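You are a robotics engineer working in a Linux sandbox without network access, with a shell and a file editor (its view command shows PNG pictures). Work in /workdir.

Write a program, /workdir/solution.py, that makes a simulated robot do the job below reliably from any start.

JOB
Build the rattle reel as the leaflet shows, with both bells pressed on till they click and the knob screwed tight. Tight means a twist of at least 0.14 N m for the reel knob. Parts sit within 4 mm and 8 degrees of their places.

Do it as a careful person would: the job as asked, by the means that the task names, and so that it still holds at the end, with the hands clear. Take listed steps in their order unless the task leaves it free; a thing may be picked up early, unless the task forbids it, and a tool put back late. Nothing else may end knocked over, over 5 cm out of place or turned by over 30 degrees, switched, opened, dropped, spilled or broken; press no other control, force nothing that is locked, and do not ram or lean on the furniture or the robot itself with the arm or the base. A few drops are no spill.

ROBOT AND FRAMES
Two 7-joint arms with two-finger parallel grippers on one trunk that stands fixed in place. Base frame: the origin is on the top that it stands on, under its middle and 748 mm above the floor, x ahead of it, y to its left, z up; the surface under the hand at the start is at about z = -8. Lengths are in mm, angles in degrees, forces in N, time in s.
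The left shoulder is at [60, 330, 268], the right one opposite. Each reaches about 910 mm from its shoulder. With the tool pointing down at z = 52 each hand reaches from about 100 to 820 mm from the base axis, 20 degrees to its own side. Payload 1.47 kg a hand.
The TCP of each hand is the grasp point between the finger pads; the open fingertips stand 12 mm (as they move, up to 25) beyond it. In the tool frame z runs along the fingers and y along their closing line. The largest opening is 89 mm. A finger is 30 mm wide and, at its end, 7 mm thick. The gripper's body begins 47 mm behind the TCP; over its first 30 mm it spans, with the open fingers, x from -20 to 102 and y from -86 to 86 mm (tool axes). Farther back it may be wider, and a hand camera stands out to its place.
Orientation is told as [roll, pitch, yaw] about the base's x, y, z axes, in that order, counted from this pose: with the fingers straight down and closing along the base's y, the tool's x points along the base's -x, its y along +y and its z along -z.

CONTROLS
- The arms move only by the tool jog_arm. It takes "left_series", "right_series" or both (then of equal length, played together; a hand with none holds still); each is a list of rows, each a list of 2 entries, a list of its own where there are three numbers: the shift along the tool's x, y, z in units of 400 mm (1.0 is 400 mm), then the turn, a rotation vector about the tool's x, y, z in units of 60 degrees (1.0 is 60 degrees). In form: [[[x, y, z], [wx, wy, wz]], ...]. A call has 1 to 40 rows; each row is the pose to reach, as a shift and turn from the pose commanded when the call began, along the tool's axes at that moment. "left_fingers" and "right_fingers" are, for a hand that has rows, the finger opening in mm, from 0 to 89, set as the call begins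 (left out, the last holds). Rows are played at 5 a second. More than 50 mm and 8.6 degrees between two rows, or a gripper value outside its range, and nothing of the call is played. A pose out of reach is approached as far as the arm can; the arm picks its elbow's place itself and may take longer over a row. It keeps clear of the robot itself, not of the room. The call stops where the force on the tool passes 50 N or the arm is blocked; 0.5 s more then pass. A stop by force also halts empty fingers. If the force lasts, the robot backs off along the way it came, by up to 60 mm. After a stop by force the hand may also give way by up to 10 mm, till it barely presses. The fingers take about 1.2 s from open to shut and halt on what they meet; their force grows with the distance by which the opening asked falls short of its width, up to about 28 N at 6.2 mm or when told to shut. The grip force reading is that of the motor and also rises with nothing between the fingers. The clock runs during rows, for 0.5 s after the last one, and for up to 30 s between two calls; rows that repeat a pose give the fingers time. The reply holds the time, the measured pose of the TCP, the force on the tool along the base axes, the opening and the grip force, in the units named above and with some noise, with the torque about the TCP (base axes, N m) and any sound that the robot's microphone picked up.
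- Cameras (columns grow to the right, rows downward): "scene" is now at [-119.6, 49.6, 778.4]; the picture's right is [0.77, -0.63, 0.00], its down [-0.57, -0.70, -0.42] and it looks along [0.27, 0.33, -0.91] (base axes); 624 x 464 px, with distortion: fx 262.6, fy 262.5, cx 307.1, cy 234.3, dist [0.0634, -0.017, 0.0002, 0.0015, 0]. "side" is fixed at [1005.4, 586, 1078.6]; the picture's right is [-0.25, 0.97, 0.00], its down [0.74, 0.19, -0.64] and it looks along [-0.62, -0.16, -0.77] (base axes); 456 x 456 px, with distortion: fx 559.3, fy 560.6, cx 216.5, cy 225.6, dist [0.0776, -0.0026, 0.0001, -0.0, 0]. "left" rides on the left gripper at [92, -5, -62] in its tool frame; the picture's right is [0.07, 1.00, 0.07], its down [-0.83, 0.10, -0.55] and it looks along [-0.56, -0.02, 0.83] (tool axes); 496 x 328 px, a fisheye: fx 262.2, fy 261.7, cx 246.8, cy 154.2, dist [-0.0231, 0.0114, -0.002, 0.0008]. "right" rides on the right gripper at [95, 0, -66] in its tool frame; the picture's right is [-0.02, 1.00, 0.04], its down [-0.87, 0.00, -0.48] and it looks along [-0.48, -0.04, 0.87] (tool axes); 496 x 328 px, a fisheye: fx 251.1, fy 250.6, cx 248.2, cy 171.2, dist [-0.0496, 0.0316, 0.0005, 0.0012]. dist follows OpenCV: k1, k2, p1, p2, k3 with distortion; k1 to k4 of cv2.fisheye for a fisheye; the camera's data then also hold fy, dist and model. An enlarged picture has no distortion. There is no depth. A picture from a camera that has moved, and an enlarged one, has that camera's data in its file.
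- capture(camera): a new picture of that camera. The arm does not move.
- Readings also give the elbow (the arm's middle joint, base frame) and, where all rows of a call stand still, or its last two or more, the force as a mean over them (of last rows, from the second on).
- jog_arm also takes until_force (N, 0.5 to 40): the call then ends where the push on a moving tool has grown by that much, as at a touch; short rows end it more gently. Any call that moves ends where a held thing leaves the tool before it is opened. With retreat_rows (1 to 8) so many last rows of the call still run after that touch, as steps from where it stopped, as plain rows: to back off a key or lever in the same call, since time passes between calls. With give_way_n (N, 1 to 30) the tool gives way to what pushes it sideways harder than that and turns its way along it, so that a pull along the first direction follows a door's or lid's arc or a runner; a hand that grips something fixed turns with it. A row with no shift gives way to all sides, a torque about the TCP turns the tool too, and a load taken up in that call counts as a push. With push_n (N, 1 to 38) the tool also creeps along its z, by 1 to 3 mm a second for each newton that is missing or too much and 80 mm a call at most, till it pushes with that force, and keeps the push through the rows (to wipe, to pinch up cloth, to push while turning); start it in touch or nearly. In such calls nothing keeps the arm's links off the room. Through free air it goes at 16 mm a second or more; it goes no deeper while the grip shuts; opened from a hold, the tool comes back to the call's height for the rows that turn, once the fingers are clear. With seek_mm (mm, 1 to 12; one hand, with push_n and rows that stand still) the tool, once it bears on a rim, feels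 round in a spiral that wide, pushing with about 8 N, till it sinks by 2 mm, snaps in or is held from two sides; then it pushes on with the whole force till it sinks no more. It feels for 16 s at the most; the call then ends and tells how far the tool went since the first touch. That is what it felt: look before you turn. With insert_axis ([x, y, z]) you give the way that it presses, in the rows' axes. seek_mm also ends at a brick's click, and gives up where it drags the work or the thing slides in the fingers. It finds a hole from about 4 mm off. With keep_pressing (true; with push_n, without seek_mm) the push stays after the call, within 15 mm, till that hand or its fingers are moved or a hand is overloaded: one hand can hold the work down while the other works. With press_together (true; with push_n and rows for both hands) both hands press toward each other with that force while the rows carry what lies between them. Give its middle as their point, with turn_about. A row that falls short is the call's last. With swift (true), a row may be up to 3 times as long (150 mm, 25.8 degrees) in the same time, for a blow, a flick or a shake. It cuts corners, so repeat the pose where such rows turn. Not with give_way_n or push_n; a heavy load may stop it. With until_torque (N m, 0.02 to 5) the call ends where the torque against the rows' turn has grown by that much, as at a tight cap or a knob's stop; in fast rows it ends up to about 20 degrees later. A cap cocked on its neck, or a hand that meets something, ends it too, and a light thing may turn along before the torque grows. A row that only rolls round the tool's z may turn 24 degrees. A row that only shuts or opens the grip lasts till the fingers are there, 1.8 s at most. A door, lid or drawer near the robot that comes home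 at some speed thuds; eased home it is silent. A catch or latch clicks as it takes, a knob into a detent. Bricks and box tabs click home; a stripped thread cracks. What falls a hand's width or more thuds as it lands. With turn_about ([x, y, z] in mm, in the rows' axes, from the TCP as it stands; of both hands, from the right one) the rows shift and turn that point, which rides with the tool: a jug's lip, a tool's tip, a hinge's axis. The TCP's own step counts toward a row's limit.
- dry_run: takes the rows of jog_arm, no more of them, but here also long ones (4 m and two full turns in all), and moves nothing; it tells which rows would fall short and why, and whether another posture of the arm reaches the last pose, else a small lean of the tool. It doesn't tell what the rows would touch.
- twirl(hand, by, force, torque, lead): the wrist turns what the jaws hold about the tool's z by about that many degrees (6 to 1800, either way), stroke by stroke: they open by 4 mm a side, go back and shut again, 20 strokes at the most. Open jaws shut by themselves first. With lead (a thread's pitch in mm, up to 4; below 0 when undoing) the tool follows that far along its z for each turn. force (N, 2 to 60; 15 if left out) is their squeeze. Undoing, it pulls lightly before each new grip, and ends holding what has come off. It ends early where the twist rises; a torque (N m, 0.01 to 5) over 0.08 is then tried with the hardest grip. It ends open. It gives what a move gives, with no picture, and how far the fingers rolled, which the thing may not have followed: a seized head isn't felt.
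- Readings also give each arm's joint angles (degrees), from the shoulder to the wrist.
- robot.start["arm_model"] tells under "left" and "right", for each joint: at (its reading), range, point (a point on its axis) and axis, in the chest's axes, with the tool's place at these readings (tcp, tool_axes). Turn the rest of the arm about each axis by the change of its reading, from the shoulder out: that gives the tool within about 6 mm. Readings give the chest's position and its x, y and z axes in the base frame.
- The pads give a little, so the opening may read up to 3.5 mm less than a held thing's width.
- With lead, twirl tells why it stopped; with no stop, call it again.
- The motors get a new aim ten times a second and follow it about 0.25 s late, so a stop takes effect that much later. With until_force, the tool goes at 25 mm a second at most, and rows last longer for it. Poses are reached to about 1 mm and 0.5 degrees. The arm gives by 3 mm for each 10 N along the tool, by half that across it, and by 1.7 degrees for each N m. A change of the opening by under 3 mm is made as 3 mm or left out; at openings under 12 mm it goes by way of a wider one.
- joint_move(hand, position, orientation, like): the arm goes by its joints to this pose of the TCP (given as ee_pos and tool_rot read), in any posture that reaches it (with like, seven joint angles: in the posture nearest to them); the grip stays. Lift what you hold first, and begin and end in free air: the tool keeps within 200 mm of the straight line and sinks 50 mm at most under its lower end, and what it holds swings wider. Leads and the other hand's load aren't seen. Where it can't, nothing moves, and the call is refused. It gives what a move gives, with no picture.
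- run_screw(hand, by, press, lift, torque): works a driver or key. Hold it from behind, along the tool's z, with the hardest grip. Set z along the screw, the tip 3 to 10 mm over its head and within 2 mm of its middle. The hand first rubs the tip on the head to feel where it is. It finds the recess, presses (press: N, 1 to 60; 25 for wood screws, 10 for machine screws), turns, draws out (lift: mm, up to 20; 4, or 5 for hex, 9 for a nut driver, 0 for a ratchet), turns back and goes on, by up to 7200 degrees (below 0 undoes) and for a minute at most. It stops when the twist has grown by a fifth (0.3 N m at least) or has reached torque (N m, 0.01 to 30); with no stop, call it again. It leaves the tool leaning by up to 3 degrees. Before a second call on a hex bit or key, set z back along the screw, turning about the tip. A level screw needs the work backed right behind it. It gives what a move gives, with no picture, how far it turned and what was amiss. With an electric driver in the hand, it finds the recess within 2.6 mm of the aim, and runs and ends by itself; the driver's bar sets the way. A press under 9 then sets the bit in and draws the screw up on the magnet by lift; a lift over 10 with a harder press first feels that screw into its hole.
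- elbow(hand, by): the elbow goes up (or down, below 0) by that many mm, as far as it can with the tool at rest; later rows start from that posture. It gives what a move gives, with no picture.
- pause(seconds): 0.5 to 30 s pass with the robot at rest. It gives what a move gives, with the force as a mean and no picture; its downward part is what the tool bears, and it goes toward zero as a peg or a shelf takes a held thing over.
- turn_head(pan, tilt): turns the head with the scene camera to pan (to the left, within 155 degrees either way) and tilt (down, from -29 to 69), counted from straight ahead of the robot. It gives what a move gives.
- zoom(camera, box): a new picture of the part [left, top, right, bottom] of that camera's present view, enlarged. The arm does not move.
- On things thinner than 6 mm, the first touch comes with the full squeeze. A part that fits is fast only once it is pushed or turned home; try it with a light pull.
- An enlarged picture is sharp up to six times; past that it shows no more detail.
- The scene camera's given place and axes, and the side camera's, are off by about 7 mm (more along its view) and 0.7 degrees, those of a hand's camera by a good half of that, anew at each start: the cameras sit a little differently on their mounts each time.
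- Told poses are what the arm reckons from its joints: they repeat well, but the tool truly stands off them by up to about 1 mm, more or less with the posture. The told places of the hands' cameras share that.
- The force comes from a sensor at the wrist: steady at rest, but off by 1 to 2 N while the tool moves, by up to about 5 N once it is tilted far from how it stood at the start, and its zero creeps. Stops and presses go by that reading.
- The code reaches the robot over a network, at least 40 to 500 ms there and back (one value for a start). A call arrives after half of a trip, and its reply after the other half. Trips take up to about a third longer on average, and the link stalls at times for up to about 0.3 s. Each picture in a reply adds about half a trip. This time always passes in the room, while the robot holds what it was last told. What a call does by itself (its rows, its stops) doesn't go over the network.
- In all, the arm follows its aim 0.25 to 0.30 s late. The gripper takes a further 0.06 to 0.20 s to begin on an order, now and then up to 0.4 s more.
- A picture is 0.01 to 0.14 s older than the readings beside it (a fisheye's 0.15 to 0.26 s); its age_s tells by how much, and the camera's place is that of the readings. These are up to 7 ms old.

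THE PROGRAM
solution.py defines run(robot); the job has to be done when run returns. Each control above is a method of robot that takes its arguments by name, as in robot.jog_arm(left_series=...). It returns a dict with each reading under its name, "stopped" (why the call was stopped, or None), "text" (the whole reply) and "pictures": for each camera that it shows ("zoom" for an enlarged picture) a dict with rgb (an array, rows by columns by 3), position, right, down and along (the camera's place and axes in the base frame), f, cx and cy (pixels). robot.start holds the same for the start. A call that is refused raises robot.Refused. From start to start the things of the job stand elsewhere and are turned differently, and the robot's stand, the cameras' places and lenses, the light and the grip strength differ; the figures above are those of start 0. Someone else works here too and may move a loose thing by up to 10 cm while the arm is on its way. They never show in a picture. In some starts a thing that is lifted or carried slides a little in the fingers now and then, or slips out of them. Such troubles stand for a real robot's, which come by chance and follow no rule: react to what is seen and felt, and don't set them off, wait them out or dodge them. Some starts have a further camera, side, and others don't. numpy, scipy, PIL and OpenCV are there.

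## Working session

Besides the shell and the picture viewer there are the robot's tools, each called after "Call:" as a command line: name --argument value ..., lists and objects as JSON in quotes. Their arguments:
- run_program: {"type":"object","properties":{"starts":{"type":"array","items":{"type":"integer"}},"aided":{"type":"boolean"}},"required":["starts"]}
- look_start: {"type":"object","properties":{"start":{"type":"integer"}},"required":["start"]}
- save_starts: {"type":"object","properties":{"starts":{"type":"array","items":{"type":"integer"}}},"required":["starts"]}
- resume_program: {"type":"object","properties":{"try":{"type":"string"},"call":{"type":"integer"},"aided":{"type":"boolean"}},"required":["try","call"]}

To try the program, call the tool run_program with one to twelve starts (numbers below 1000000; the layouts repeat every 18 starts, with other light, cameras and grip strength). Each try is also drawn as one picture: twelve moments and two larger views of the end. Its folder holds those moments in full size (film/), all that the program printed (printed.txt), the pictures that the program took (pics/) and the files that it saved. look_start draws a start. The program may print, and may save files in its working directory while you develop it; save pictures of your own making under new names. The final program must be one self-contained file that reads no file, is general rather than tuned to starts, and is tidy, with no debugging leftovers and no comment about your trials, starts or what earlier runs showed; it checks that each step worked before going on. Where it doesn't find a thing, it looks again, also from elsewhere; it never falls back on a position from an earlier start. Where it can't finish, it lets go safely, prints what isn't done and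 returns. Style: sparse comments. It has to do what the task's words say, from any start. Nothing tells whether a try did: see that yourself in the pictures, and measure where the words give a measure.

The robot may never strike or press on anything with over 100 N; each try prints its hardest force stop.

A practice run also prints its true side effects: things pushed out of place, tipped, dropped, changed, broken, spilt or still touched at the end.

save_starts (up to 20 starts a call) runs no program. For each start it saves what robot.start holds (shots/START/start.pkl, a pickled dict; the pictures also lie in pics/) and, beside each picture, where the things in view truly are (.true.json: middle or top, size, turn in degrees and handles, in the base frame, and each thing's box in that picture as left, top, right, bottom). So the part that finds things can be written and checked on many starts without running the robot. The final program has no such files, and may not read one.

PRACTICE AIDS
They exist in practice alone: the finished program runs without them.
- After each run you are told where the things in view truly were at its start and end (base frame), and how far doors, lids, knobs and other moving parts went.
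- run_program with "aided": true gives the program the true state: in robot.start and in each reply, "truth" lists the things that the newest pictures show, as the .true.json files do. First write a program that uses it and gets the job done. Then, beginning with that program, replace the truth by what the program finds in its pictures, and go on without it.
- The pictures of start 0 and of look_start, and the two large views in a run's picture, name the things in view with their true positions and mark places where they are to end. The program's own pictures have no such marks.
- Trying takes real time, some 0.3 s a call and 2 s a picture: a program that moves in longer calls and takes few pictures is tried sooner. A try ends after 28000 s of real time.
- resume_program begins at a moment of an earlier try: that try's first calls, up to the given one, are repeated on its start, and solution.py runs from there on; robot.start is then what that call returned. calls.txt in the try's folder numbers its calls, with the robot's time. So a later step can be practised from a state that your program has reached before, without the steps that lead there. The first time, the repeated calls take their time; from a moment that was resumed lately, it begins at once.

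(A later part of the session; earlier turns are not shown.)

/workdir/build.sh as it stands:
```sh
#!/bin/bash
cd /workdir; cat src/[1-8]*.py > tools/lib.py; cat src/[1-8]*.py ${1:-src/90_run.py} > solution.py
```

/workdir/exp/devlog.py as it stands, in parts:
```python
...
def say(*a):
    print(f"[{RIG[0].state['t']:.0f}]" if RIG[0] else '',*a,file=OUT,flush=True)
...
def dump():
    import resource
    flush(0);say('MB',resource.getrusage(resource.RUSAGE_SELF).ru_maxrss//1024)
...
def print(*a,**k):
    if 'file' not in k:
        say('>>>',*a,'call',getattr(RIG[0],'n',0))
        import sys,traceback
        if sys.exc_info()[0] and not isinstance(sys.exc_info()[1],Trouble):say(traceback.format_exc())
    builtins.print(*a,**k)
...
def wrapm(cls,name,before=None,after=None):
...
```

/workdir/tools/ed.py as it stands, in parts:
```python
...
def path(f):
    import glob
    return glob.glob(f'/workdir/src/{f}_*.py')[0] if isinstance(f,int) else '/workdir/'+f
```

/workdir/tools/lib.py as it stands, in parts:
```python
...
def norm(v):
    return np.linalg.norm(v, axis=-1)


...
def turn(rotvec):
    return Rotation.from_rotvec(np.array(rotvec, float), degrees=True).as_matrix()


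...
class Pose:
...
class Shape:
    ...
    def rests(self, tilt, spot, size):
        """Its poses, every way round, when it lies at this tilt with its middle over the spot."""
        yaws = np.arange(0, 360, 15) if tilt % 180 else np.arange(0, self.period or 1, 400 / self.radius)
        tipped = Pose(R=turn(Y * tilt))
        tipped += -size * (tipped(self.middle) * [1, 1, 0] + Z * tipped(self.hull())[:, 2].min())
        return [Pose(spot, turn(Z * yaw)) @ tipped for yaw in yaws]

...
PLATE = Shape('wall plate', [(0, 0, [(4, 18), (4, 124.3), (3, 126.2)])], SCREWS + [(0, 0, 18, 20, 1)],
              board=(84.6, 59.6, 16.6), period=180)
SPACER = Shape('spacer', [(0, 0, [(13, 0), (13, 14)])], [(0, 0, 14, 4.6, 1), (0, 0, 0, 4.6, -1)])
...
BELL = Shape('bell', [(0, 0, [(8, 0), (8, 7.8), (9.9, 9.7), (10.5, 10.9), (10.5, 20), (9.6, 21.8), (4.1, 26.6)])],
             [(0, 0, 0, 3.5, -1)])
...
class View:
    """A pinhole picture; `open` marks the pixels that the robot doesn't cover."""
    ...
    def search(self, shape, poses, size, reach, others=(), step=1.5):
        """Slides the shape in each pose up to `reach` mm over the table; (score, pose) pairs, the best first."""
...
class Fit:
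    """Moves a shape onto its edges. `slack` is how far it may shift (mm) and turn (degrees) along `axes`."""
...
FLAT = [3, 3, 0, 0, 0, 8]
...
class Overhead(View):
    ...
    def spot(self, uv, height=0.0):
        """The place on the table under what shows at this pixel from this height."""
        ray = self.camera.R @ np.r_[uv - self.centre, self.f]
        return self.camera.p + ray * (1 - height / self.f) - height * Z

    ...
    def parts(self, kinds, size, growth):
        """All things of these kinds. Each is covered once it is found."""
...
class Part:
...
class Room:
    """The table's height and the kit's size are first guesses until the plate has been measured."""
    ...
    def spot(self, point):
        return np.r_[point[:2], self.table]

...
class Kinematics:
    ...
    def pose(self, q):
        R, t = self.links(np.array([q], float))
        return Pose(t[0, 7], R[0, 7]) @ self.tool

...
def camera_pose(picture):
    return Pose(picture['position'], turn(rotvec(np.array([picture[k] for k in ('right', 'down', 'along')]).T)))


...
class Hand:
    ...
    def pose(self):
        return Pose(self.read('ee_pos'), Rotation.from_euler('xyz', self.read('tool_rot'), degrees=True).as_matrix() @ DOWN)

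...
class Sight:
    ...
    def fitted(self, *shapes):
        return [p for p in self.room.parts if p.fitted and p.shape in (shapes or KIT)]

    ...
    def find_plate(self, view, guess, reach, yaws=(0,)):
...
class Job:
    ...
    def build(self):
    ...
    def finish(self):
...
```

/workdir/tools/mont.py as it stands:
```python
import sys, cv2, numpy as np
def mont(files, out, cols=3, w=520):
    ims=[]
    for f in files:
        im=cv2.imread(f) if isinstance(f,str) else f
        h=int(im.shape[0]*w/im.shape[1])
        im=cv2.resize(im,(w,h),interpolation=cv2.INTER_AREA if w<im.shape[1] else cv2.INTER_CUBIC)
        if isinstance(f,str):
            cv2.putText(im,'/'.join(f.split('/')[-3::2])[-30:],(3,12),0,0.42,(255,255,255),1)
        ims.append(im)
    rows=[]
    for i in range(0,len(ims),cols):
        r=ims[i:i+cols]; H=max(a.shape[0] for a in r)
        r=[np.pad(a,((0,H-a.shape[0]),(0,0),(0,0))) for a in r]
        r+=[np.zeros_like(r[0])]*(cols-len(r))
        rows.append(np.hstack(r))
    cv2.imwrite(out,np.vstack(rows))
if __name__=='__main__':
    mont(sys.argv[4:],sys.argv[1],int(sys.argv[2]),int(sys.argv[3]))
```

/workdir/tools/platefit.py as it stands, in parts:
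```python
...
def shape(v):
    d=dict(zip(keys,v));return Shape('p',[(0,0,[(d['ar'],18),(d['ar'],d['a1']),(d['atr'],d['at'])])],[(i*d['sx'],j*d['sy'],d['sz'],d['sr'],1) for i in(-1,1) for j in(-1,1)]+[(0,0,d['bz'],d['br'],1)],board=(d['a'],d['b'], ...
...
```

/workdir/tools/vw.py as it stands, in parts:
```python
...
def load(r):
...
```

```bash
cd /workdir && ./build.sh && python3 /tmp/t248.py; sed -n 95,235p src/80_job.py
```

```text
176 False [(np.float64(0.48), 5), (np.float64(0.37), 0), (np.float64(0.37), 0)] first 0.36
   colour [122.  94.  37.] 8447 0.3 True
276 True [(np.float64(0.45), 138), (np.float64(0.44), 138), (np.float64(0.44), 138)] first 0.35
281 False [(np.float64(0.46), 9), (np.float64(0.42), 0), (np.float64(0.42), 0)] first 0.42
285 False [(np.float64(0.42), 138), (np.float64(0.41), 135), (np.float64(0.35), 0)] first 0.34
293 False [(np.float64(0.46), 6), (np.float64(0.36), 0), (np.float64(0.36), 0)] first 0.36
328 False [(np.float64(0.42), 7), (np.float64(0.37), 0), (np.float64(0.37), 0)] first 0.37
    def lay_track(self, shape, place, hold):
        from_above = Pose(R=turn(Z * -heading(hold.axis) * (abs(place.axis[2]) < 0.9)))
        tool = self.raised(place @ from_above @ hold, shape, self.room.table)
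        return [tool + 75 * Z, tool + 35 * Z, tool]

    def fit_track(self, shape, seat, hold):
        """Where the tool looks from, where it stands over the seat, and where it lets go."""
        tool, top = seat @ hold, self.sight.plate.pose(Z * PLATE.height * self.room.size)
        over = tool + Z * (top[2] - seat.p[2])
        back, up = STAND_OFF[shape]
        if shape in (SPACER, PEGGED) and hold.axis[2] < -0.95:
            tool += Z * max(0, top[2] - tool.p[2] - 44)
        return [over + (up * Z - back * compass(tool.yaw)), over + 10 * Z, tool]

    def rate_places(self, hand, part, places, holds, track):
        """Costs and first postures, by hold and place."""
        tracks = [track(part.shape, place, hold) for hold in holds for place in places]
        keys = np.array([np.r_[t[0].p, t[-1].p, 50 * t[0].R.ravel()] for t in tracks]).round()
        _, first, again = np.unique(keys + 0.0, axis=0, return_index=True, return_inverse=True)
        cost, q = hand.appraise([tracks[i] for i in first], self.room.width(part.shape, holds[0]) + GAPE, skip=[part])
        fall = [t[-1](hold.inv.p)[2] - place.p[2] for t, (hold, place) in zip(tracks, itertools.product(holds, places))]
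        again = again.reshape(len(holds), -1)
        return cost[again] + 0.2 * np.reshape(fall, again.shape), q[again]

    def plan(self, part, holds, places, track, extra=0):
        plans, widths = [], [self.room.width(part.shape, hold) for hold in holds]
        for hand, width in itertools.product(self.sight.rig.hands, set(widths)):
            alike = [hold for hold, w in zip(holds, widths) if w == width]
            cost, q = hand.appraise([self.pick_track(part, hold) for hold in alike], width + GAPE)
            usable = np.flatnonzero(cost < np.inf)
            if len(usable):
                then, ends = self.rate_places(hand, part, places, [alike[i] for i in usable], track)
                cost[usable] += hand.effort(q[usable]) + (then + extra + hand.effort(ends, q[usable, None])).min(1)
                best = cost.argmin()
                plans.append(Plan(cost[best] + 2 * (width != widths[0]), hand, part, alike[best], q[best]))
        return cheapest(plans)

    def plan_fit(self, part):
        return self.plan(part, self.fit_holds(part.shape), self.seats(part.shape), self.fit_track)

    def awkwardness(self, shapes):
        """The cost of the hardest free seat for these shapes."""
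        worst = 0
        for shape in shapes:
            seats = self.seats(shape)
            cost = [self.rate_places(hand, Part(shape, Pose()), seats, self.fit_holds(shape), self.fit_track)[0]
                    for hand in self.sight.rig.hands]
            worst = max(worst, np.min(cost, (0, 1)).reshape(-1, 360 // (shape.period or 15)).min(1).max())
        return worst

    def better_stand(self, shapes, now):
        """A small shift of the plate over bare table that makes these seats easier, if there is one."""
        room, sight = self.room, self.sight
        stands, options = sight.plate.pose, [(now - 2, None)]
        board = stands((grid(1, 0.2) + Z / 2) * PLATE.board * room.size)
        for shift in 38 * compass(np.arange(0, 360, 30)):
            if all(gap.min() > 10 for gap in room.distances(board + shift, sight.fitted())):
                sight.move_plate(stands + shift)
                options.append((self.awkwardness(shapes), shift))
        sight.move_plate(stands)
        return min(options, key=lambda option: option[0])[1]

    def plan_stand(self, part):
        spot, tilt = self.room.spot(self.room.middle(part)), next_tilt(part)
        places = part.shape.rests(tilt, spot, self.room.size) if tilt else every_way(Pose(spot))
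        return self.plan(part, self.stand_holds(part), places, self.lay_track)

    def plan_move(self, part, holds, tilt):
        """Lays the part at this tilt where the next move comes easy."""
        lies, places, outlook = part.pose, [], []
        for spot in self.bare_spots(part, 4):
            for part.pose in part.shape.rests(tilt, spot, self.room.size)[::3] if tilt else [Pose(spot)]:
                ways = [part.pose] if tilt % 180 else every_way(part.pose)
                places += ways
                outlook += [(self.plan_stand(part).cost + 6) if tilt else self.plan_fit(part).cost] * len(ways)
        part.pose = lies
        plan = self.plan(part, holds, places, self.lay_track, np.add(outlook, 4))
        plan.places = dict(zip(places, outlook))
        return plan


def next_tilt(part):
    """A part on its head goes onto its side before it is stood up."""
    return min(TILTS[part.shape], key=lambda tilt: abs(tilt - 90)) * (part.pose.tilt > 115)


def every_way(pose):
    return [pose @ Pose(R=turn(Z * yaw)) for yaw in range(0, 360, 20)]


# ---------------------------------------------------------------- the job

EASY = 11
PITCH, TIGHT = 1.25, 0.22


class Job:
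    def __init__(self, robot):
        self.rig = Rig(robot)
        self.room, self.sight = self.rig.room, Sight(self.rig)
        self.planner = Planner(self.sight)
        self.clear, self.made_room = {hand: 400 for hand in self.rig.hands}, False

    def rise(self, hand):
        """Goes straight up to where the hand last was clear of things."""
        if hand in self.clear:
            hand.shift(Z * max(0, self.clear.pop(hand) - hand.aim.p[2]), 30)

    def pick(self, plan):
        hand, part = plan.hand, plan.part
        planned = part.pose @ plan.hold
        hand.travel(plan.posture)
        hand.shunned.append(plan.posture)
        hand.fingers(self.room.width(part.shape, plan.hold) + GAPE)
        self.sight.inspect(hand, part)
        if part.pose.tilt < 45:
            turns = [part.pose @ Pose(R=turn(Z * yaw)) for yaw in range(0, 360, part.shape.period or 1)]
            part.pose = min(turns, key=lambda pose: abs(wrap((pose @ plan.hold).yaw - planned.yaw)))
        high, _, tool = self.planner.pick_track(part, plan.hold)
        if norm(rotvec(tool.R @ planned.R.T)) > 12 or hand.appraise([[tool]], hand.opening)[0][0] == np.inf:
            raise Trouble(f'the {part.shape.name} lies otherwise than it seemed')
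        self.clear[hand] = high.p[2]
        if not hand.lower(tool):
            raise Trouble(f'the hand stopped short of the {part.shape.name}')
        hand.fingers(0)
        hand.load, hand.grip, hand.shown = part, hand.pose.inv @ part.pose, None
        hand.grip += -Y * hand.grip(Z * WAIST[part.shape])[1]
        hand.check_load()
        hand.shunned.pop()
        self.sight.watch_load(hand)
        self.rise(hand)

    def carry(self, hand, places, track, extra=0):
        """Takes the load toward the handiest place; returns which."""
        (cost,), (q,) = self.planner.rate_places(hand, hand.load, places, [hand.grip.inv], track)
        best = hand.visit(cost + hand.effort(q) + np.minimum(extra, 50), q)
        if best is None:
            raise NoWay(f'the {hand.load.shape.name} cannot be brought there')
        self.clear[hand] = hand.pose.p[2]
        return best
```

View /tmp/a.png

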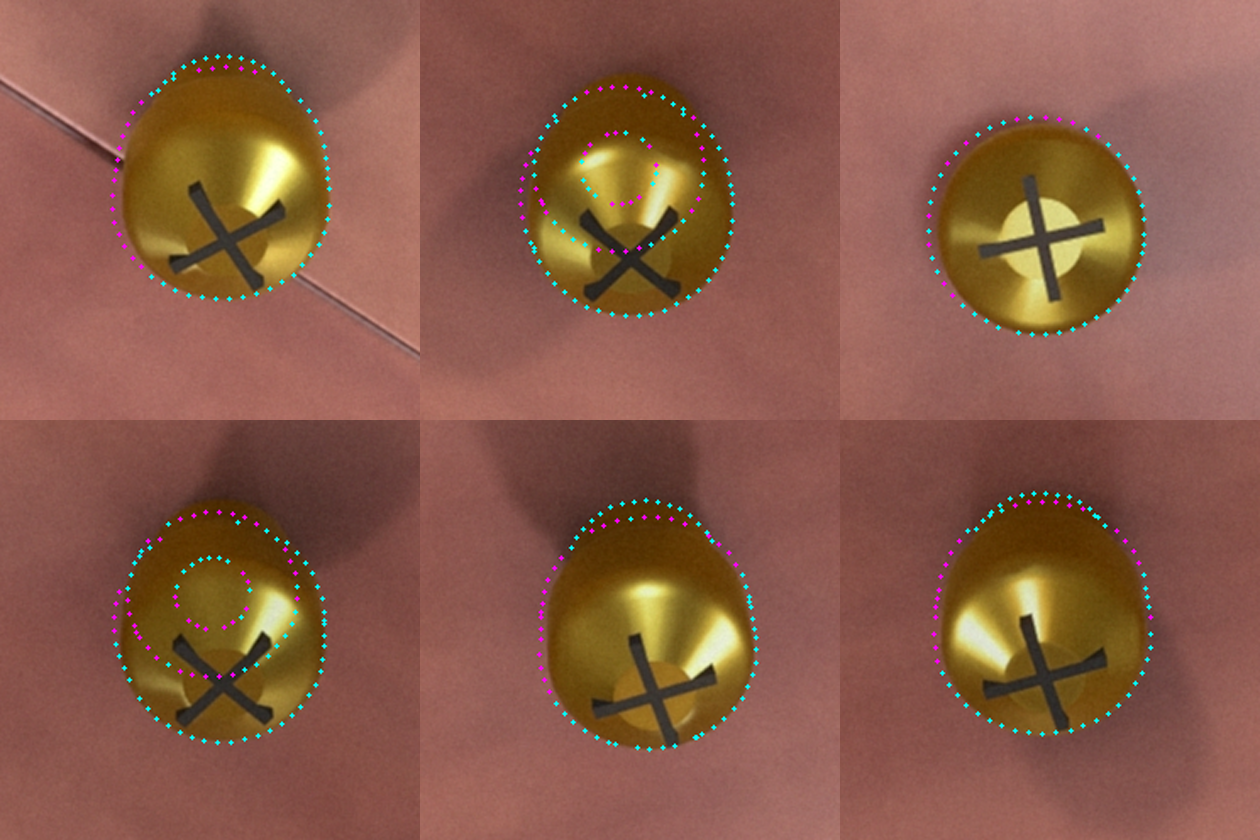

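Call:
save_starts --starts '[248]'

```text
shots/248: start.pkl, pics/000_scene.true.json, pics/000_right.true.json, pics/000_left.true.json, pics/000_side.true.json
```

```bash
cd /workdir && cat exp/run2.py exp/devlog.py mk.sh build.sh && ls runs | tail -50 && ls runs/*/views.pkl | wc -l
```

```text
def run(robot):
    import traceback
    job=Job(robot)
    try:job.build();job.finish()
    except Exception:say(traceback.format_exc());print('CRASH')
    say('END cpu',time.process_time(),'calls',job.rig.n);dump()
# ---- dev instrumentation
import pickle,time
np.set_printoptions(precision=2,suppress=True,linewidth=200)
LOG=[];OUT=open('out.txt','w');RIG=[None]
def say(*a):
    print(f"[{RIG[0].state['t']:.0f}]" if RIG[0] else '',*a,file=OUT,flush=True)
_call=Rig.call
def call(self,name,**k):
    RIG[0]=self
    try:r=_call(self,name,**k)
    except Trouble as e:say('REFUSED',str(e)[-50:],*([np.round(self.state[k['hand']+'_joint angles']),np.round(k['like']),np.round(self.state[k['hand']+'_ee_pos']),np.round(k['position'])] if 'like' in k else []));raise
    self.n=getattr(self,'n',0)+1
    if self.n>1500:raise RuntimeError('too many calls')
    extra=[l for l in r['text'].split('\n') if not l.startswith(('t:','left','right','chest','head','stops so far'))]
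    if name not in('zoom','capture') and(extra or r['stopped']):
        h=k.get('hand') or('left' if 'left_series' in k else 'right')
        say(f'  #{self.n}',name,{a:b for a,b in k.items() if 'series' not in a and a not in('position','orientation','like','insert_axis')},' | '.join(e.split(';')[0].replace('the force on the tool changed by as much as was asked','touch') for e in extra)[:260],r[h+'_ee_pos'],'F',r[h+'_wrist_force'],'T',r[h+'_torque'])
    return r
Rig.call=call
VIEWS=[];VF=open('views.pkl','wb')
class Rec:pass
def flush(n):
    for r in VIEWS[:len(VIEWS)-n]:
        if r.v is not None:
            v,r.v=r.v,None
            pickle.dump(dict(rgb=cv2.imencode('.jpg',v.rgb.astype(np.uint8),[1,96])[1],open=cv2.imencode('.png',np.uint8(v.open>0))[1],f=v.f,c=v.centre,cam=(v.camera.p,v.camera.R),tool=v.tool and(v.tool.p,v.tool.R),marks=r.marks,truth=r.truth),VF);VF.flush()
_vi=View.__init__
def vi(self,*a,**k):
    _vi(self,*a,**k);r=Rec();self.id=len(VIEWS);r.v=self;r.marks=self.marks=[];r.truth=RIG[0].state.get('truth')
    flush(0 if VIEWS and VIEWS[-1].marks else 5);VIEWS.append(r)
View.__init__=vi
def dump():
    import resource
    flush(0);say('MB',resource.getrusage(resource.RUSAGE_SELF).ru_maxrss//1024)
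_fi=Fit.__init__
def fi(self,shape,v,pose,size,*a,**k):
    _fi(self,shape,v,pose,size,*a,**k)
    v.marks.append((shape.name,v.project(self.pose(self.points*self.size)).astype(np.float32),self.support.astype(np.float32),self.score,self.pose.p,self.pose.R,size,pose.p,pose.R))
Fit.__init__=fi
import builtins
def print(*a,**k):
    if 'file' not in k:
        say('>>>',*a,'call',getattr(RIG[0],'n',0))
        import sys,traceback
        if sys.exc_info()[0] and not isinstance(sys.exc_info()[1],Trouble):say(traceback.format_exc())
    builtins.print(*a,**k)
def terr(shape,pose,R=np.eye(3)):
    room=RIG[0].room;c=pose(Z*shape.height*room.size/2)
    T=[t for t in VIEWS[-1].truth or[] if NAMES.get(t['name']) is shape]
    if not T:return ''
    t=min(T,key=lambda t:norm(c-t['centre']))
    return f" ERR{((c-t['centre'])@R).round(1)} y{wrap(pose.yaw-t['yaw'],shape.period or 360) if shape.period or t['tilt']>45 else 0:.0f} t{t['tilt']}"
NAMES={'reel wall plate':PLATE,'axle spacer':SPACER,'pegged disc':PEGGED,'reel rung':RUNG,'cover disc':COVER,'sleigh bell':BELL,'reel knob':KNOB}
def from_truth(room,truth):
    for t in truth:
        c=np.array(t['centre'],float)
        if t['name']=='reel wall plate':room.size=t['size'][0]/170;room.table=t['foot_top_z'][0]
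    for t in truth:
        c=np.array(t['centre'],float)
        if t['name'] in NAMES:
            s=NAMES[t['name']];R=turn(Z*t['yaw'])@turn(Y*t['tilt']);p=c-R[:,2]*s.height*room.size/2
            room.parts.append(Part(s,Pose(p,R)))
        if t['name']=='reel leaflet':
            room.leaflets.append(Pose(c*[1,1,0]+Z*room.table-compass(t['yaw']+90)*t['size'][1]/2,turn(Z*t['yaw'])))
def fmt(p):return f"{p.p.round(1)} yaw {p.yaw:.1f} tilt {angle(p.axis,Z):.1f}"
def wrapm(cls,name,before=None,after=None):
    f=getattr(cls,name,None)
    if f is None:return
    def g(self,*a,**k):
        if before:before(self,*a,**k)
        r=f(self,*a,**k)
        if after:after(self,r,*a,**k)
        return r
    setattr(cls,name,g)
def lean_of(p):return round(float(np.degrees(np.arcsin(p.R[2,0]))))
wrapm(Sight,'scan',after=lambda s,r,v:say('scan v',v[0].id,'; '.join(f"{p.shape.name[:4]}{s.room.middle(p)[:2].round()}t{p.pose.tilt:.0f} {p.merit:.2f}" for p in s.room.parts if not p.fitted)))
sc=lambda v:' '.join(f'{n[:2]}%.2f'%max(m[3] for m in v.marks if m[0]==n) for n in dict.fromkeys(m[0] for m in v.marks))
wrapm(Sight,'inspect',before=lambda s,h,p,*a:setattr(s,'_b',s.room.middle(p)),after=lambda s,r,h,p,*a:say('inspect v',len(VIEWS)-1,p.shape.name,fmt(p.pose),'moved',(s.room.middle(p)-s._b)[:2].round(1),sc(VIEWS[-1]),terr(p.shape,p.pose)))
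wrapm(Sight,'dismiss',before=lambda s,p:say('dismiss v',len(VIEWS)-1,p.shape.name,fmt(p.pose),sc(VIEWS[-1]),terr(p.shape,p.pose)))
wrapm(Sight,'lose_plate',before=lambda s:say('lose v',len(VIEWS)-1,[sc(v) for v in VIEWS[-6:]],terr(PLATE,s.plate.pose)))
wrapm(Sight,'calibrate',after=lambda s,r,h,g:say('calib',h.side,(h.mount(h.camera.p)-h.camera.p),rotvec(h.mount.R),'size %.4f table %.2f'%(s.room.size,s.room.table),fmt(s.plate.pose),'scene err',s.scene_error,terr(PLATE,s.plate.pose)))
wrapm(Sight,'watch_reel',after=lambda s,r,h,*a:say('reel v',r.id,fmt(s.plate.pose),sc(r),terr(PLATE,s.plate.pose),*[terr(PEGGED,p.pose) for p in s.fitted(PEGGED)]))
def _is(s,r,p,*a):
    v=VIEWS[-1];m=v.marks[-1];say('seated v',len(VIEWS)-1,p.shape.name,'%.2f dz %.1f'%(m[3],m[4][2]-m[7][2]),terr(p.shape,p.pose))
wrapm(Sight,'check_seat',after=_is)
def _wl(s,r,h,*a):
    v=VIEWS[-1].v;m=max(v.marks,key=lambda m:m[3]);c=h.load.shape.middle;was=v.tool@s._g
    say('load v',v.id,h.load.shape.name[:4],'shift',((Pose(m[4],m[5])(c)-was(c))@v.tool.R).round(1),'turn',(rotvec(m[5]@was.R.T)@v.tool.R).round(1),'%.2f'%m[3],h.opening,'prior',terr(h.load.shape,was,v.tool.R),'now' if h.grip is s._g else 'CHANGED now',terr(h.load.shape,v.tool@h.grip,v.tool.R))
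wrapm(Sight,'watch_load',before=lambda s,h,*a:setattr(s,'_g',h.grip),after=_wl)
wrapm(Job,'pick',before=lambda s,p:say('PICK',p.part.shape.name,'lay' if p.places else'fit',p.hand.side,'cost %.1f'%p.cost,'lean',lean_of(p.part.pose@p.hold),p.posture.round(),'call',s.rig.n))
wrapm(Job,'slide',after=lambda s,r,h,t,*a:say('slide',r,h.pose.p-t.p,'F',h.read('wrist_force'),'call',s.rig.n,h.joints.round()))
for _n in('press','screw','start_thread','stroke','true_up','tighten'):
    wrapm(Job,_n,after=lambda s,r,h,*a,_n=_n,**k:say(_n,r,h.pose.p,'F',h.read('wrist_force'),'T',h.read('torque'),'call',s.rig.n))
def _jm(h,r,a,q):
    if abs(h.joints-q).max()>10:say('POSTURE',q.round(),h.joints.round())
wrapm(Hand,'joint_move',after=_jm)
wrapm(Job,'roll',after=lambda s,r,h,d,*a,**k:say(f'   roll {d:.0f} {r}',h.pose.p,'F',h.force,'tw %.2f q7 %.0f op %.1f'%(h.twist,h.joints[6],h.opening)))
def shim(robot):
    if 'left' not in robot.start.get('pictures',{}) or 'right' not in robot.start['pictures']:
        R=[robot.capture(camera=c) for c in('left','right','scene')]
        robot.start['pictures']={c:r['pictures'][c] for c,r in zip(('left','right','scene'),R)}
        robot.start['truth']=R[2].get('truth')
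wrapm(Sight,'feel',after=lambda s,r,h,t:say('feel',t,r))
wrapm(Sight,'adjust',after=lambda s,r,*a:say('adjust',r[1].p,'%.4f'%r[2]))
wrapm(Sight,'seek',before=lambda s,p:say('seek',p.shape.name,fmt(p.pose)),after=lambda s,r,p:say('sought',[(s.room.middle(q).round(),round(q.pose.tilt),round(float(q.merit),2)) for q in s.loose(p.shape)],'TRUE',[(t['centre'],t['tilt']) for t in VIEWS[-1].truth or[] if NAMES.get(t['name']) is p.shape]))
wrapm(Sight,'search_reel',after=lambda s,r,p:say('search_reel v',len(VIEWS)-1))
def drops(plan,seed):
    """dev only: lets the k-th carried part of each shape fall somewhere on its way"""
    rng=np.random.default_rng(seed);f=Hand.joint_move;left=dict(plan)
    def g(h,a,q):
        sh=h.load and h.load.shape
        if sh in left:
            left[sh]-=1
            if left[sh]<0:
                del left[sh];f(h,a,a+rng.uniform(.15,1)*(q-a));say('DROP',sh.name,fmt(h.pose@h.grip),'call',h.rig.n)
                for o in(h.opening+12,0):h.rig.call('jog_arm',**{h.side+'_series':[[[0,0,0],[0,0,0]]],h.side+'_fingers':o})
                return
        f(h,a,q)
    Hand.joint_move=g
def _bear(h,r,f,spot):
    pass
wrapm(Hand,'bear',after=_bear)
#!/bin/bash
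# dev build: libs + instrumentation + experiment
cd /workdir; cat src/[1-8]*.py > tools/lib.py; cat src/[1-8]*.py exp/devlog.py "$@" > solution.py; python -c "import ast;ast.parse(open('solution.py').read())"
#!/bin/bash
cd /workdir; cat src/[1-8]*.py > tools/lib.py; cat src/[1-8]*.py ${1:-src/90_run.py} > solution.py
028_start124
028_start125
028_start126
028_start129
029_start129
030_start129
031_start129
032_start126
033_start144
033_start147
033_start148
033_start153
033_start155
033_start157
033_start159
033_start160
034_start148
035_start148
035_start163
035_start165
035_start166
035_start167
035_start176
035_start178
035_start179
036_start224
036_start225
036_start226
036_start227
036_start228
036_start229
036_start230
036_start231
037_start232
037_start233
037_start234
037_start235
037_start236
037_start237
037_start238
037_start245
038_start232
039_start246
039_start247
039_start248
039_start249
039_start250
039_start251
039_start252
039_start253
79
```

```bash
cd /workdir && python3 -c "
import json
for c in ('scene','side'):
    d=json.load(open(f'shots/248/pics/000_{c}.true.json'))
    for t in (d if isinstance(d,list) else d.get('things',d)):
        if isinstance(t,dict) and any(k in t['name'] for k in('bell','plate','knob','spacer','rung')):print({k:v for k,v in t.items() if k!='box'})
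" | sort -u | cut -c1-260; cat runs/039_start248/pics/276_zoom.json; grep -h 'inspect.*bell' runs/02[1-9]*/out.txt runs/03*/out.txt | awk '{for(i=1;i<=NF;i++){if($i=="tilt")t=$(i+1); if($i~/^be0/)s=substr($i,3)}; print int(t/10+.5)*10, s}' | sort -n | awk '{a[$1]=a[$1]" "$2} END{for(k in a)print k":"a[k]}' | cut -c1-700
```

```text
{'name': 'axle spacer', 'centre': [132.0, -45.0, -3.0], 'size': [24.0, 24.0, 13.0], 'yaw': -86.0, 'tilt': 0, 'foot_top_z': [-10.0, 3.0]}
{'name': 'reel knob', 'centre': [172.0, 28.0, 0.0], 'size': [30.0, 30.0, 19.0], 'yaw': -144.0, 'tilt': 0, 'foot_top_z': [-10.0, 9.0]}
{'name': 'reel rung', 'centre': [187.0, -18.0, 18.0], 'size': [18.0, 18.0, 57.0], 'yaw': -98.0, 'tilt': 0, 'foot_top_z': [-10.0, 47.0]}
{'name': 'reel rung', 'centre': [214.0, 156.0, 18.0], 'size': [18.0, 18.0, 57.0], 'yaw': 131.0, 'tilt': 0, 'foot_top_z': [-10.0, 47.0]}
{'name': 'reel rung', 'centre': [230.0, 44.0, 18.0], 'size': [18.0, 18.0, 57.0], 'yaw': 21.0, 'tilt': 0, 'foot_top_z': [-10.0, 47.0]}
{'name': 'reel rung', 'centre': [344.0, -164.0, 18.0], 'size': [18.0, 18.0, 57.0], 'yaw': 88.0, 'tilt': 0, 'foot_top_z': [-10.0, 47.0]}
{'name': 'reel wall plate', 'centre': [344.0, -52.0, 49.0], 'size': [160.0, 113.0, 118.0], 'yaw': -173.0, 'tilt': 0, 'foot_top_z': [-10.0, 108.0]}
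{'name': 'sleigh bell', 'centre': [228.0, 108.0, 0.0], 'size': [20.0, 20.0, 25.0], 'yaw': -103.0, 'tilt': 94, 'foot_top_z': [-11.0, 10.0]}
{'name': 'sleigh bell', 'centre': [237.0, -143.0, 0.0], 'size': [20.0, 20.0, 25.0], 'yaw': -155.0, 'tilt': 94, 'foot_top_z': [-11.0, 10.0]}
{"position": [231.0, -79.2, 166.5], "right": [0.6968, -0.7171, -0.0141], "down": [-0.6357, -0.6267, 0.4507], "along": [-0.3321, -0.3051, -0.8926], "f": 1166.1, "cx": 219.5, "cy": 216.9, "age_s": 0.184}0: 0.47 0.51 0.59 0.59 0.60 0.61 0.62 0.62 0.62 0.63 0.64 0.64 0.65 0.65 0.66 0.66 0.66 0.66 0.67 0.67 0.68 0.68 0.68 0.68 0.69 0.69 0.69 0.69 0.69 0.70 0.70 0.70 0.70 0.70 0.70 0.70 0.71 0.71 0.71 0.71 0.71 0.71 0.71 0.71 0.72 0.72 0.72 0.72 0.72 0.72 0.72 0.72 0.72 0.73 0.73 0.73 0.73 0.73 0.74 0.74 0.74 0.74 0.74 0.74 0.74 0.74 0.75 0.75 0.75 0.76 0.76 0.76 0.76 0.76 0.76 0.77 0.77 0.77 0.78 0.78
80: 0.65
90: 0.57 0.62 0.62 0.62 0.62 0.62 0.62 0.62 0.65 0.65 0.65 0.66 0.66 0.67 0.67 0.67 0.67 0.68 0.68 0.68 0.69 0.69 0.69 0.69 0.70 0.70 0.70 0.70 0.70 0.70 0.70 0.70 0.70 0.70 0.71 0.71 0.71 0.71 0.71 0.71 0.71 0.71 0.71 0.71 0.71 0.71 0.71 0.71 0.72 0.72 0.72 0.72 0.72 0.72 0.72 0.72 0.72 0.72 0.72 0.72 0.72 0.72 0.72 0.73 0.73 0.73 0.73 0.73 0.73 0.73 0.73 0.73 0.73 0.73 0.73 0.74 0.74 0.74 0.74 0.74 0.74 0.74 0.74 0.74 0.74 0.74 0.74 0.74 0.74 0.74 0.74 0.74 0.74 0.74 0.74 0.74 0.74 0.75 0.75 0.75 0.75 0.75 0.75 0.75 0.75 0.75 0.75 0.75 0.75 0.75 0.75 0.75 0.75 0.75 0.75 0.75 0.75 0.76 0.76 0.76 0.76 0.76 0.76 0.76 0.76 0.76 0.76 0.76 0.76 0.76 0.76 0.76 0.77 0.77 0.77 0.77 0.77 0.77 0.77 0
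140: 0.77 0.78 0.78 0.78 0.82 0.83 0.83
```

```bash
cd /workdir && head -60 runs/039_start248/calls.txt | cut -c1-200; grep -c . runs/039_start248/calls.txt; ls runs/039_start248/pics | grep png | tr '\n' ' ' | cut -c1-1800
```

```text
1 1.8 s jog_arm
2 3.2 s jog_arm
3 6.3 s joint_move
4 9.4 s joint_move
5 12.2 s joint_move
6 14.9 s joint_move
7 15.0 s zoom
8 15.2 s zoom
9 15.4 s zoom
10 15.6 s zoom
11 15.7 s zoom
12 38.7 s joint_move
13 41.4 s joint_move
14 41.5 s zoom
15 43.0 s joint_move
16 43.1 s zoom
17 46.3 s joint_move
18 46.4 s zoom
19 48.8 s joint_move
20 51.0 s joint_move
21 51.1 s zoom
22 54.5 s joint_move
23 57.6 s joint_move
24 57.7 s zoom
25 60.3 s joint_move
26 60.4 s zoom
27 63.6 s joint_move
28 63.7 s zoom
29 65.5 s joint_move
30 67.6 s jog_arm
31 68.6 s jog_arm
32 71.0 s jog_arm
33 72.0 s jog_arm
34 76.1 s jog_arm
35 77.1 s jog_arm
36 78.2 s jog_arm
37 79.2 s jog_arm
38 80.2 s jog_arm
39 81.8 s jog_arm
40 83.5 s jog_arm
41 86.6 s joint_move
42 86.7 s zoom
43 86.9 s zoom
44 97.5 s joint_move
45 100.2 s joint_move
46 102.1 s joint_move
47 104.4 s joint_move
48 107.4 s joint_move
49 107.5 s zoom
50 111.0 s joint_move
51 113.5 s joint_move
52 113.6 s zoom
53 116.7 s joint_move
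54 116.8 s zoom
55 120.1 s joint_move
56 123.3 s joint_move
57 123.4 s zoom
58 125.3 s joint_move
59 125.4 s zoom
60 129.0 s joint_move
559
000_left.png 000_right.png 000_scene.png 000_side.png 009_zoom.png 010_zoom.png 011_zoom.png 012_zoom.png 013_zoom.png 017_zoom.png 019_zoom.png 022_zoom.png 025_zoom.png 029_zoom.png 032_zoom.png 034_zoom.png 052_zoom.png 053_zoom.png 062_zoom.png 066_zoom.png 068_zoom.png 072_zoom.png 074_zoom.png 077_zoom.png 083_zoom.png 089_zoom.png 094_zoom.png 095_zoom.png 112_zoom.png 116_zoom.png 125_zoom.png 130_zoom.png 131_zoom.png 145_zoom.png 148_zoom.png 151_zoom.png 154_zoom.png 161_zoom.png 166_zoom.png 176_zoom.png 182_zoom.png 187_zoom.png 188_zoom.png 202_zoom.png 205_zoom.png 226_zoom.png 231_zoom.png 240_zoom.png 243_zoom.png 253_zoom.png 262_zoom.png 267_zoom.png 276_zoom.png 278_zoom.png 279_zoom.png 281_zoom.png 285_zoom.png 287_zoom.png 288_zoom.png 290_zoom.png 293_zoom.png 295_zoom.png 296_zoom.png 301_zoom.png 302_zoom.png 305_zoom.png 306_zoom.png 308_zoom.png 309_zoom.png 313_zoom.png 314_zoom.png 315_zoom.png 316_zoom.png 317_zoom.png 320_zoom.png 328_zoom.png 330_zoom.png 331_zoom.png 336_zoom.png 337_zoom.png 342_zoom.png 343_zoom.png 346_zoom.png 347_zoom.png 351_zoom.png 352_zoom.png 353_zoom.png 354_zoom.png 355_zoom.png 358_zoom.png 359_zoom.png 361_zoom.png 364_zoom.png 367_zoom.png 373_zoom.png 374_zoom.png 378_zoom.png 379_zoom.png 381_zoom.png 382_zoom.png 384_zoom.png 385_zoom.png 388_zoom.png 389_zoom.png 391_zoom.png 392_zoom.png 397_zoom.png 398_zoom.png 399_zoom.png 400_zoom.png 401_zoom.png 404_zoom.png 405_zoom.png 409_zoom.png 412_zoom.png 414_zoom.png 417_zoom.png 418_zoom.png 422_zoom.png 423_zoom.png 427_zoom.png 428_zoom.png 431_zoom.png 432_zoom.png 435_zoom.png 436_zoom.png 438_zoom.png 439_zoom.png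 444_zoom.png 445_zoom.png 446_zoom.png 447_zoom.png 448_zoom.png 451_zoom.png 452_zoom.png 455_zoom.png 458_zoom.png 460_zoom.png 466_
```

```bash
cd /workdir && cat > /tmp/t248b.py <<'E'
import sys, json; sys.path.insert(0,'tools')
import numpy as np, cv2, types
from PIL import Image
from lib import *
np.set_printoptions(precision=2,suppress=True)
P='runs/039_start248/pics/'
def view(i):
    d=json.load(open(P+f'{i:03d}_zoom.json')); d['rgb']=np.array(Image.open(P+f'{i:03d}_zoom.png').convert('RGB'))
    return View(d,camera_pose(d))
room=Room(0);room.size=.941;room.table=-10.
sg=Sight(types.SimpleNamespace(room=room));sg.growth=0
g=Pose(np.array([344,-52,-10.]),turn(Z*-173));room.parts.append(Part(PLATE,g))
for i in (17,19,22,25,29,32,34,62,66,68,72,74,77):
    v=view(i);f=sg.find_plate(v,g,24)
    print(i,round(f.score,2),v.camera.p,'dist',round(norm(v.camera.p-g.p)),'err cam',(f.pose.p-g.p)@v.camera.R,'err',f.pose.p-g.p)
for i in (83,145,148,151,154,161,166,176,182,240,243,253,262,267,276,281,285,290,293,320,328):
    v=view(i)
    ray=v.camera.R@np.r_[np.array(v.rgb.shape[1::-1])/2-v.centre,v.f]
    p=v.camera.p+ray*(2.2-v.camera.p[2])/ray[2]
    out=[]
    for sh,t in((BELL,0),(BELL,94),(SPACER,0)):
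        ps=v.search(sh,sh.rests(t,room.spot(p),.92),.92,15,step=.9)[:3]
        f=max((Fit(sh,v,q,s,FLAT,growth=.05) for _,q in ps for s in(.9,.94)),key=lambda f:f.score)
        out.append((f.score,sh.name,t,f.size,f.pose.p))
    b=max(out,key=lambda o:o[0]);print(i,v.camera.p,round(norm(v.camera.p-p)),'%.2f'%b[0],b[1],b[2],'%.3f'%b[3],b[4])
E
python3 /tmp/t248b.py
```

```text
17 0.86 [318.  -19.2 453.7] dist 466 err cam [-1.44  1.22  3.83] err [ 0.42 -2.11 -3.68]
19 0.88 [313.4 -43.3 393.2] dist 404 err cam [-1.4   1.94  1.63] err [ 1.55 -2.   -1.41]
22 0.83 [ 496.8 -133.7  271.3] dist 330 err cam [0.24 3.27 2.08] err [-2.76 -2.7  -0.38]
25 0.86 [505.  -48.3 278.7] dist 331 err cam [ 1.07 -0.17  1.36] err [-1.11  0.02 -1.34]
29 0.81 [244.9 -17.4 251.8] dist 282 err cam [-0.18  2.46  1.79] err [ 2.77 -1.16 -0.49]
32 0.81 [363.3 -19.7 322.2] dist 334 err cam [0.84 3.24 2.11] err [-0.73 -3.06 -2.4 ]
34 0.88 [ 419.9 -183.9  284.7] dist 332 err cam [1.29 1.36 1.25] err [-2.05  0.92 -0.01]
62 0.89 [313.9 -41.9 387.8] dist 399 err cam [4.11 1.61 8.81] err [ 3.86  2.82 -8.62]
66 0.85 [ 291.9 -216.5  265.2] dist 325 err cam [1.59 0.71 9.64] err [-4.72  2.12 -8.32]
68 0.78 [216.2  46.  273. ] dist 326 err cam [3.3  0.92 7.44] err [ 1.24 -4.23 -6.9 ]
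72 0.86 [244.3 -89.2 246.5] dist 278 err cam [4.76 1.36 8.85] err [ 3.37  6.1  -7.36]
74 0.87 [351.4 -91.2 316.9] dist 329 err cam [2.38 3.34 8.84] err [-2.63  1.98 -9.18]
77 0.75 [458.2  43.9 279.5] dist 326 err cam [ 2.75 -0.07  8.91] err [-2.85 -5.82 -6.71]
83 [122.3 -29.3 201.5] 201 0.79 spacer 0 0.904 [134.18 -43.17 -10.  ]
145 [434.4 -39.4 283.4] 302 0.41 bell 0 0.895 [333.47 -52.41 -10.  ]
148 [ 216.9 -145.7  229. ] 228 0.80 bell 94 0.899 [ 249.07 -134.73    0.92]
151 [208.8  98.8 229. ] 228 0.80 bell 94 0.902 [230.59 124.9    0.92]
154 [ 125.9 -194.5  110.3] 161 0.77 bell 94 0.899 [ 248.31 -133.29    0.92]
161 [ 126.6 -198.4   35.8] 129 0.50 bell 94 0.864 [ 241.37 -140.05    0.92]
166 [ 121.6 -171.7  196.3] 205 0.38 bell 94 0.929 [  48.74 -156.72    0.92]
176 [  13.1 -211.5  166.1] 186 0.76 bell 0 0.898 [  75.71 -154.75  -10.  ]
182 [   9.3 -212.5   91.2] 128 0.62 bell 0 0.878 [  73.59 -155.97  -10.  ]
240 [204.4  25.7  85.7] 121 0.68 bell 94 0.871 [226.17 119.83   0.92]
243 [ 229. -200.  161.] 231 0.40 bell 94 0.918 [132.21 -86.91   0.92]
253 [ 188.1 -157.1  201.5] 200 0.81 bell 94 0.895 [ 165.42 -125.34    0.92]
262 [ 190.1 -152.7  125.7] 125 0.71 bell 94 0.875 [ 166.28 -125.61    0.92]
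267 [ 233.6 -250.    95.5] 1052 0.17 bell 0 0.919 [-303.44  639.49  -10.  ]
276 [231.  -79.2 166.5] 187 0.74 bell 0 0.894 [ 170.08 -141.35  -10.  ]
281 [ 163.7 -158.7  230.2] 229 0.79 bell 0 0.896 [ 165.67 -135.67  -10.  ]
285 [ 107.5 -198.7  166.4] 186 0.72 bell 0 0.894 [ 167.33 -135.11  -10.  ]
290 [ 149.9 -144.6  231.6] 230 0.80 bell 0 0.895 [ 169.03 -134.79  -10.  ]
293 [  79.2 -118.7  160.4] 184 0.72 bell 0 0.897 [ 170.99 -135.65  -10.  ]
320 [ 154.5 -127.1  232. ] 231 0.79 bell 0 0.928 [ 170.22 -140.71  -10.  ]
328 [ 250.4 -162.   166. ] 186 0.69 bell 0 0.894 [ 166.27 -141.07  -10.  ]
```

```bash
cd /workdir && sed -i 's/return View(d,camera_pose(d))/c=camera_pose(d);return View(d,c+c.R@np.array([-3,-1.4,-float(sys.argv[1])]))/' /tmp/t248.py && python3 /tmp/t248.py 8.8 && python3 /tmp/t248.py 4 && sed -n 225,262p runs/039_start248/calls.txt | tr '\n' ';'; python3 tools/mont.py /tmp/b.png 4 300 runs/039_start248/pics/{267,276,278,279,281,285,290,293}_zoom.png
```

```text
   colour [135. 101.  36.] 8887 0.0 True
176 True [(np.float64(0.75), 0), (np.float64(0.73), 0), (np.float64(0.72), 0)] first 0.72
   colour [121.  92.  36.] 8811 0.0 True
276 True [(np.float64(0.72), 0), (np.float64(0.69), 0), (np.float64(0.69), 0)] first 0.68
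   colour [129. 100.  43.] 7824 0.0 True
281 True [(np.float64(0.78), 1), (np.float64(0.71), 0), (np.float64(0.71), 0)] first 0.7
   colour [116.  85.  31.] 8834 0.0 True
285 True [(np.float64(0.72), 0), (np.float64(0.7), 0), (np.float64(0.7), 0)] first 0.7
   colour [130. 101.  38.] 9152 0.0 True
293 True [(np.float64(0.73), 0), (np.float64(0.7), 0), (np.float64(0.7), 0)] first 0.7
   colour [117.  87.  31.] 8917 0.0 True
328 True [(np.float64(0.7), 0), (np.float64(0.67), 0), (np.float64(0.67), 0)] first 0.67
   colour [135. 101.  36.] 9376 0.3 True
176 True [(np.float64(0.72), 1), (np.float64(0.43), 0), (np.float64(0.42), 0)] first 0.4
276 False [(np.float64(0.6), 3), (np.float64(0.4), 0), (np.float64(0.4), 0)] first 0.4
   colour [128.  99.  41.] 8112 0.3 True
281 True [(np.float64(0.62), 5), (np.float64(0.46), 0), (np.float64(0.45), 0)] first 0.45
285 False [(np.float64(0.59), 3), (np.float64(0.4), 0), (np.float64(0.39), 0)] first 0.38
293 False [(np.float64(0.43), 101), (np.float64(0.39), 94), (np.float64(0.38), 94)] first 0.38
328 False [(np.float64(0.55), 3), (np.float64(0.39), 0), (np.float64(0.38), 0)] first 0.38
225 420.3 s zoom;226 422.0 s jog_arm;227 424.6 s joint_move;228 427.0 s joint_move;229 428.2 s joint_move;230 428.3 s zoom;231 429.4 s jog_arm;232 433.8 s jog_arm;233 436.6 s jog_arm;234 437.8 s jog_arm;235 439.4 s jog_arm;236 442.9 s joint_move;237 443.8 s jog_arm;238 443.9 s zoom;239 447.2 s joint_move;240 447.3 s zoom;241 447.4 s zoom;242 457.5 s joint_move;243 457.6 s zoom;244 460.6 s joint_move;245 461.4 s jog_arm;246 461.5 s zoom;247 464.1 s joint_move;248 464.2 s zoom;249 464.4 s zoom;250 471.8 s joint_move;251 472.0 s zoom;252 475.2 s joint_move;253 476.0 s jog_arm;254 476.2 s zoom;255 478.9 s joint_move;256 479.0 s zoom;257 479.1 s zoom;258 487.3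 s joint_move;259 489.1 s joint_move;260 490.4 s joint_move;261 490.5 s zoom;262 490.6 s zoom;
```

View /tmp/b.png

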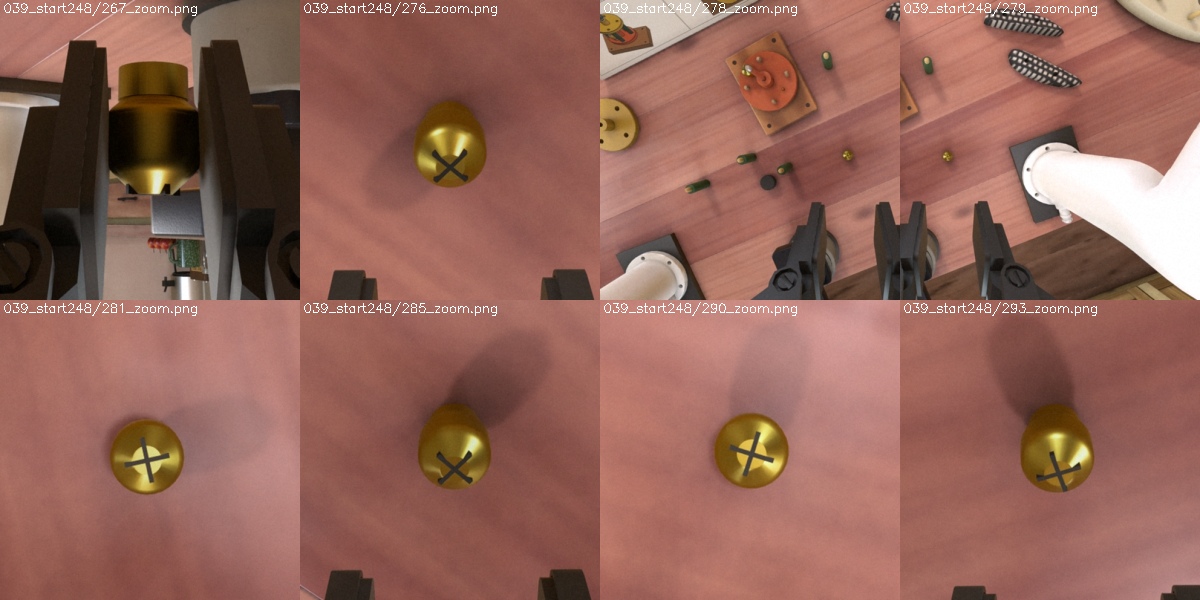

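```bash
cd /workdir && cat > exp/cal.py <<'E'
class Done(BaseException):pass
CAL=[]
def _adj(s,eye,guess,sightings,top=None):
    CAL.append(dict(eye=eye,guess=(guess.p,guess.R),s=[(t.p,t.R,r) for t,r in sightings],top=top,growth=s.growth,size=s.room.size));pickle.dump(CAL,open('cal.pkl','wb'))
wrapm(Sight,'adjust',before=_adj)
def _stop(s,r,p):
    if p.shape is BELL and len(s.sight.fitted(BELL))==2:raise Done
wrapm(Job,'fasten',after=_stop)
def _stop2(s,p):
    if len(s.mirages)>1:raise Done
wrapm(Sight,'seek',before=_stop2)
def run(robot):
    import traceback
    job=Job(robot)
    try:job.build();job.finish()
    except Done:pass
    except Exception:say(traceback.format_exc());print('CRASH')
    say('END cpu',time.process_time(),'calls',job.rig.n);dump()
E
./mk.sh exp/cal.py
```

```text
(no output)
```

Call:
run_program --starts '[248]' --aided true

```text
start 248: the program ran to its end; ended at 484 s after 271 calls; force stops 0; side effects: none; picture: runs/041_start248/film.png
truly, at the start (base frame, mm): reel wall plate middle [344.0, -52.0, 49.0], turned -173.0 degrees; axle spacer middle [132.0, -45.0, -3.0], turned -86.0 degrees; pegged disc middle [225.0, 282.0, 4.0], turned -126.0 degrees; reel rung middle [214.0, 156.0, 18.0], turned 131.0 degrees; reel rung middle [344.0, -164.0, 18.0], turned 88.0 degrees; reel rung middle [230.0, 44.0, 18.0], turned 21.0 degrees; reel rung middle [187.0, -18.0, 18.0], turned -98.0 degrees; cover disc middle [388.0, 282.0, 2.0], turned -142.0 degrees; sleigh bell middle [228.0, 108.0, 0.0], turned -103.0 degrees; sleigh bell middle [237.0, -143.0, 0.0], turned -155.0 degrees; reel knob middle [172.0, 28.0, 0.0], turned -144.0 degrees; reel leaflet middle [581.0, 60.0, 120.0], turned -86.0 degrees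; decoy wing middle [360.0, -367.0, 1.0], turned -119.0 degrees
truly, at the end (base frame, mm): reel wall plate middle [343.0, -52.0, 49.0], turned -173.0 degrees; axle spacer middle [343.0, -53.0, 13.0], turned -2.0 degrees; pegged disc middle [343.0, -53.0, 34.0], turned -172.0 degrees; reel rung middle [214.0, 156.0, 18.0], turned 131.0 degrees; reel rung middle [344.0, -164.0, 18.0], turned 88.0 degrees; reel rung middle [230.0, 44.0, 18.0], turned 21.0 degrees; reel rung middle [187.0, -18.0, 18.0], turned -98.0 degrees; cover disc middle [388.0, 282.0, 2.0], turned -142.0 degrees; sleigh bell middle [362.0, -28.0, 42.0], turned -129.0 degrees; sleigh bell middle [324.0, -78.0, 42.0], turned 73.0 degrees; reel knob middle [172.0, 28.0, 0.0], turned -144.0 degrees; reel leaflet middle [581.0, 60.0, 120.0], turned -86.0 degrees; decoy wing middle [360.0, -367.0, 1.0], turned -119.0 degrees; decoy wing middle [256.0, -371.0, 1.0], turned -136.0 degrees
```

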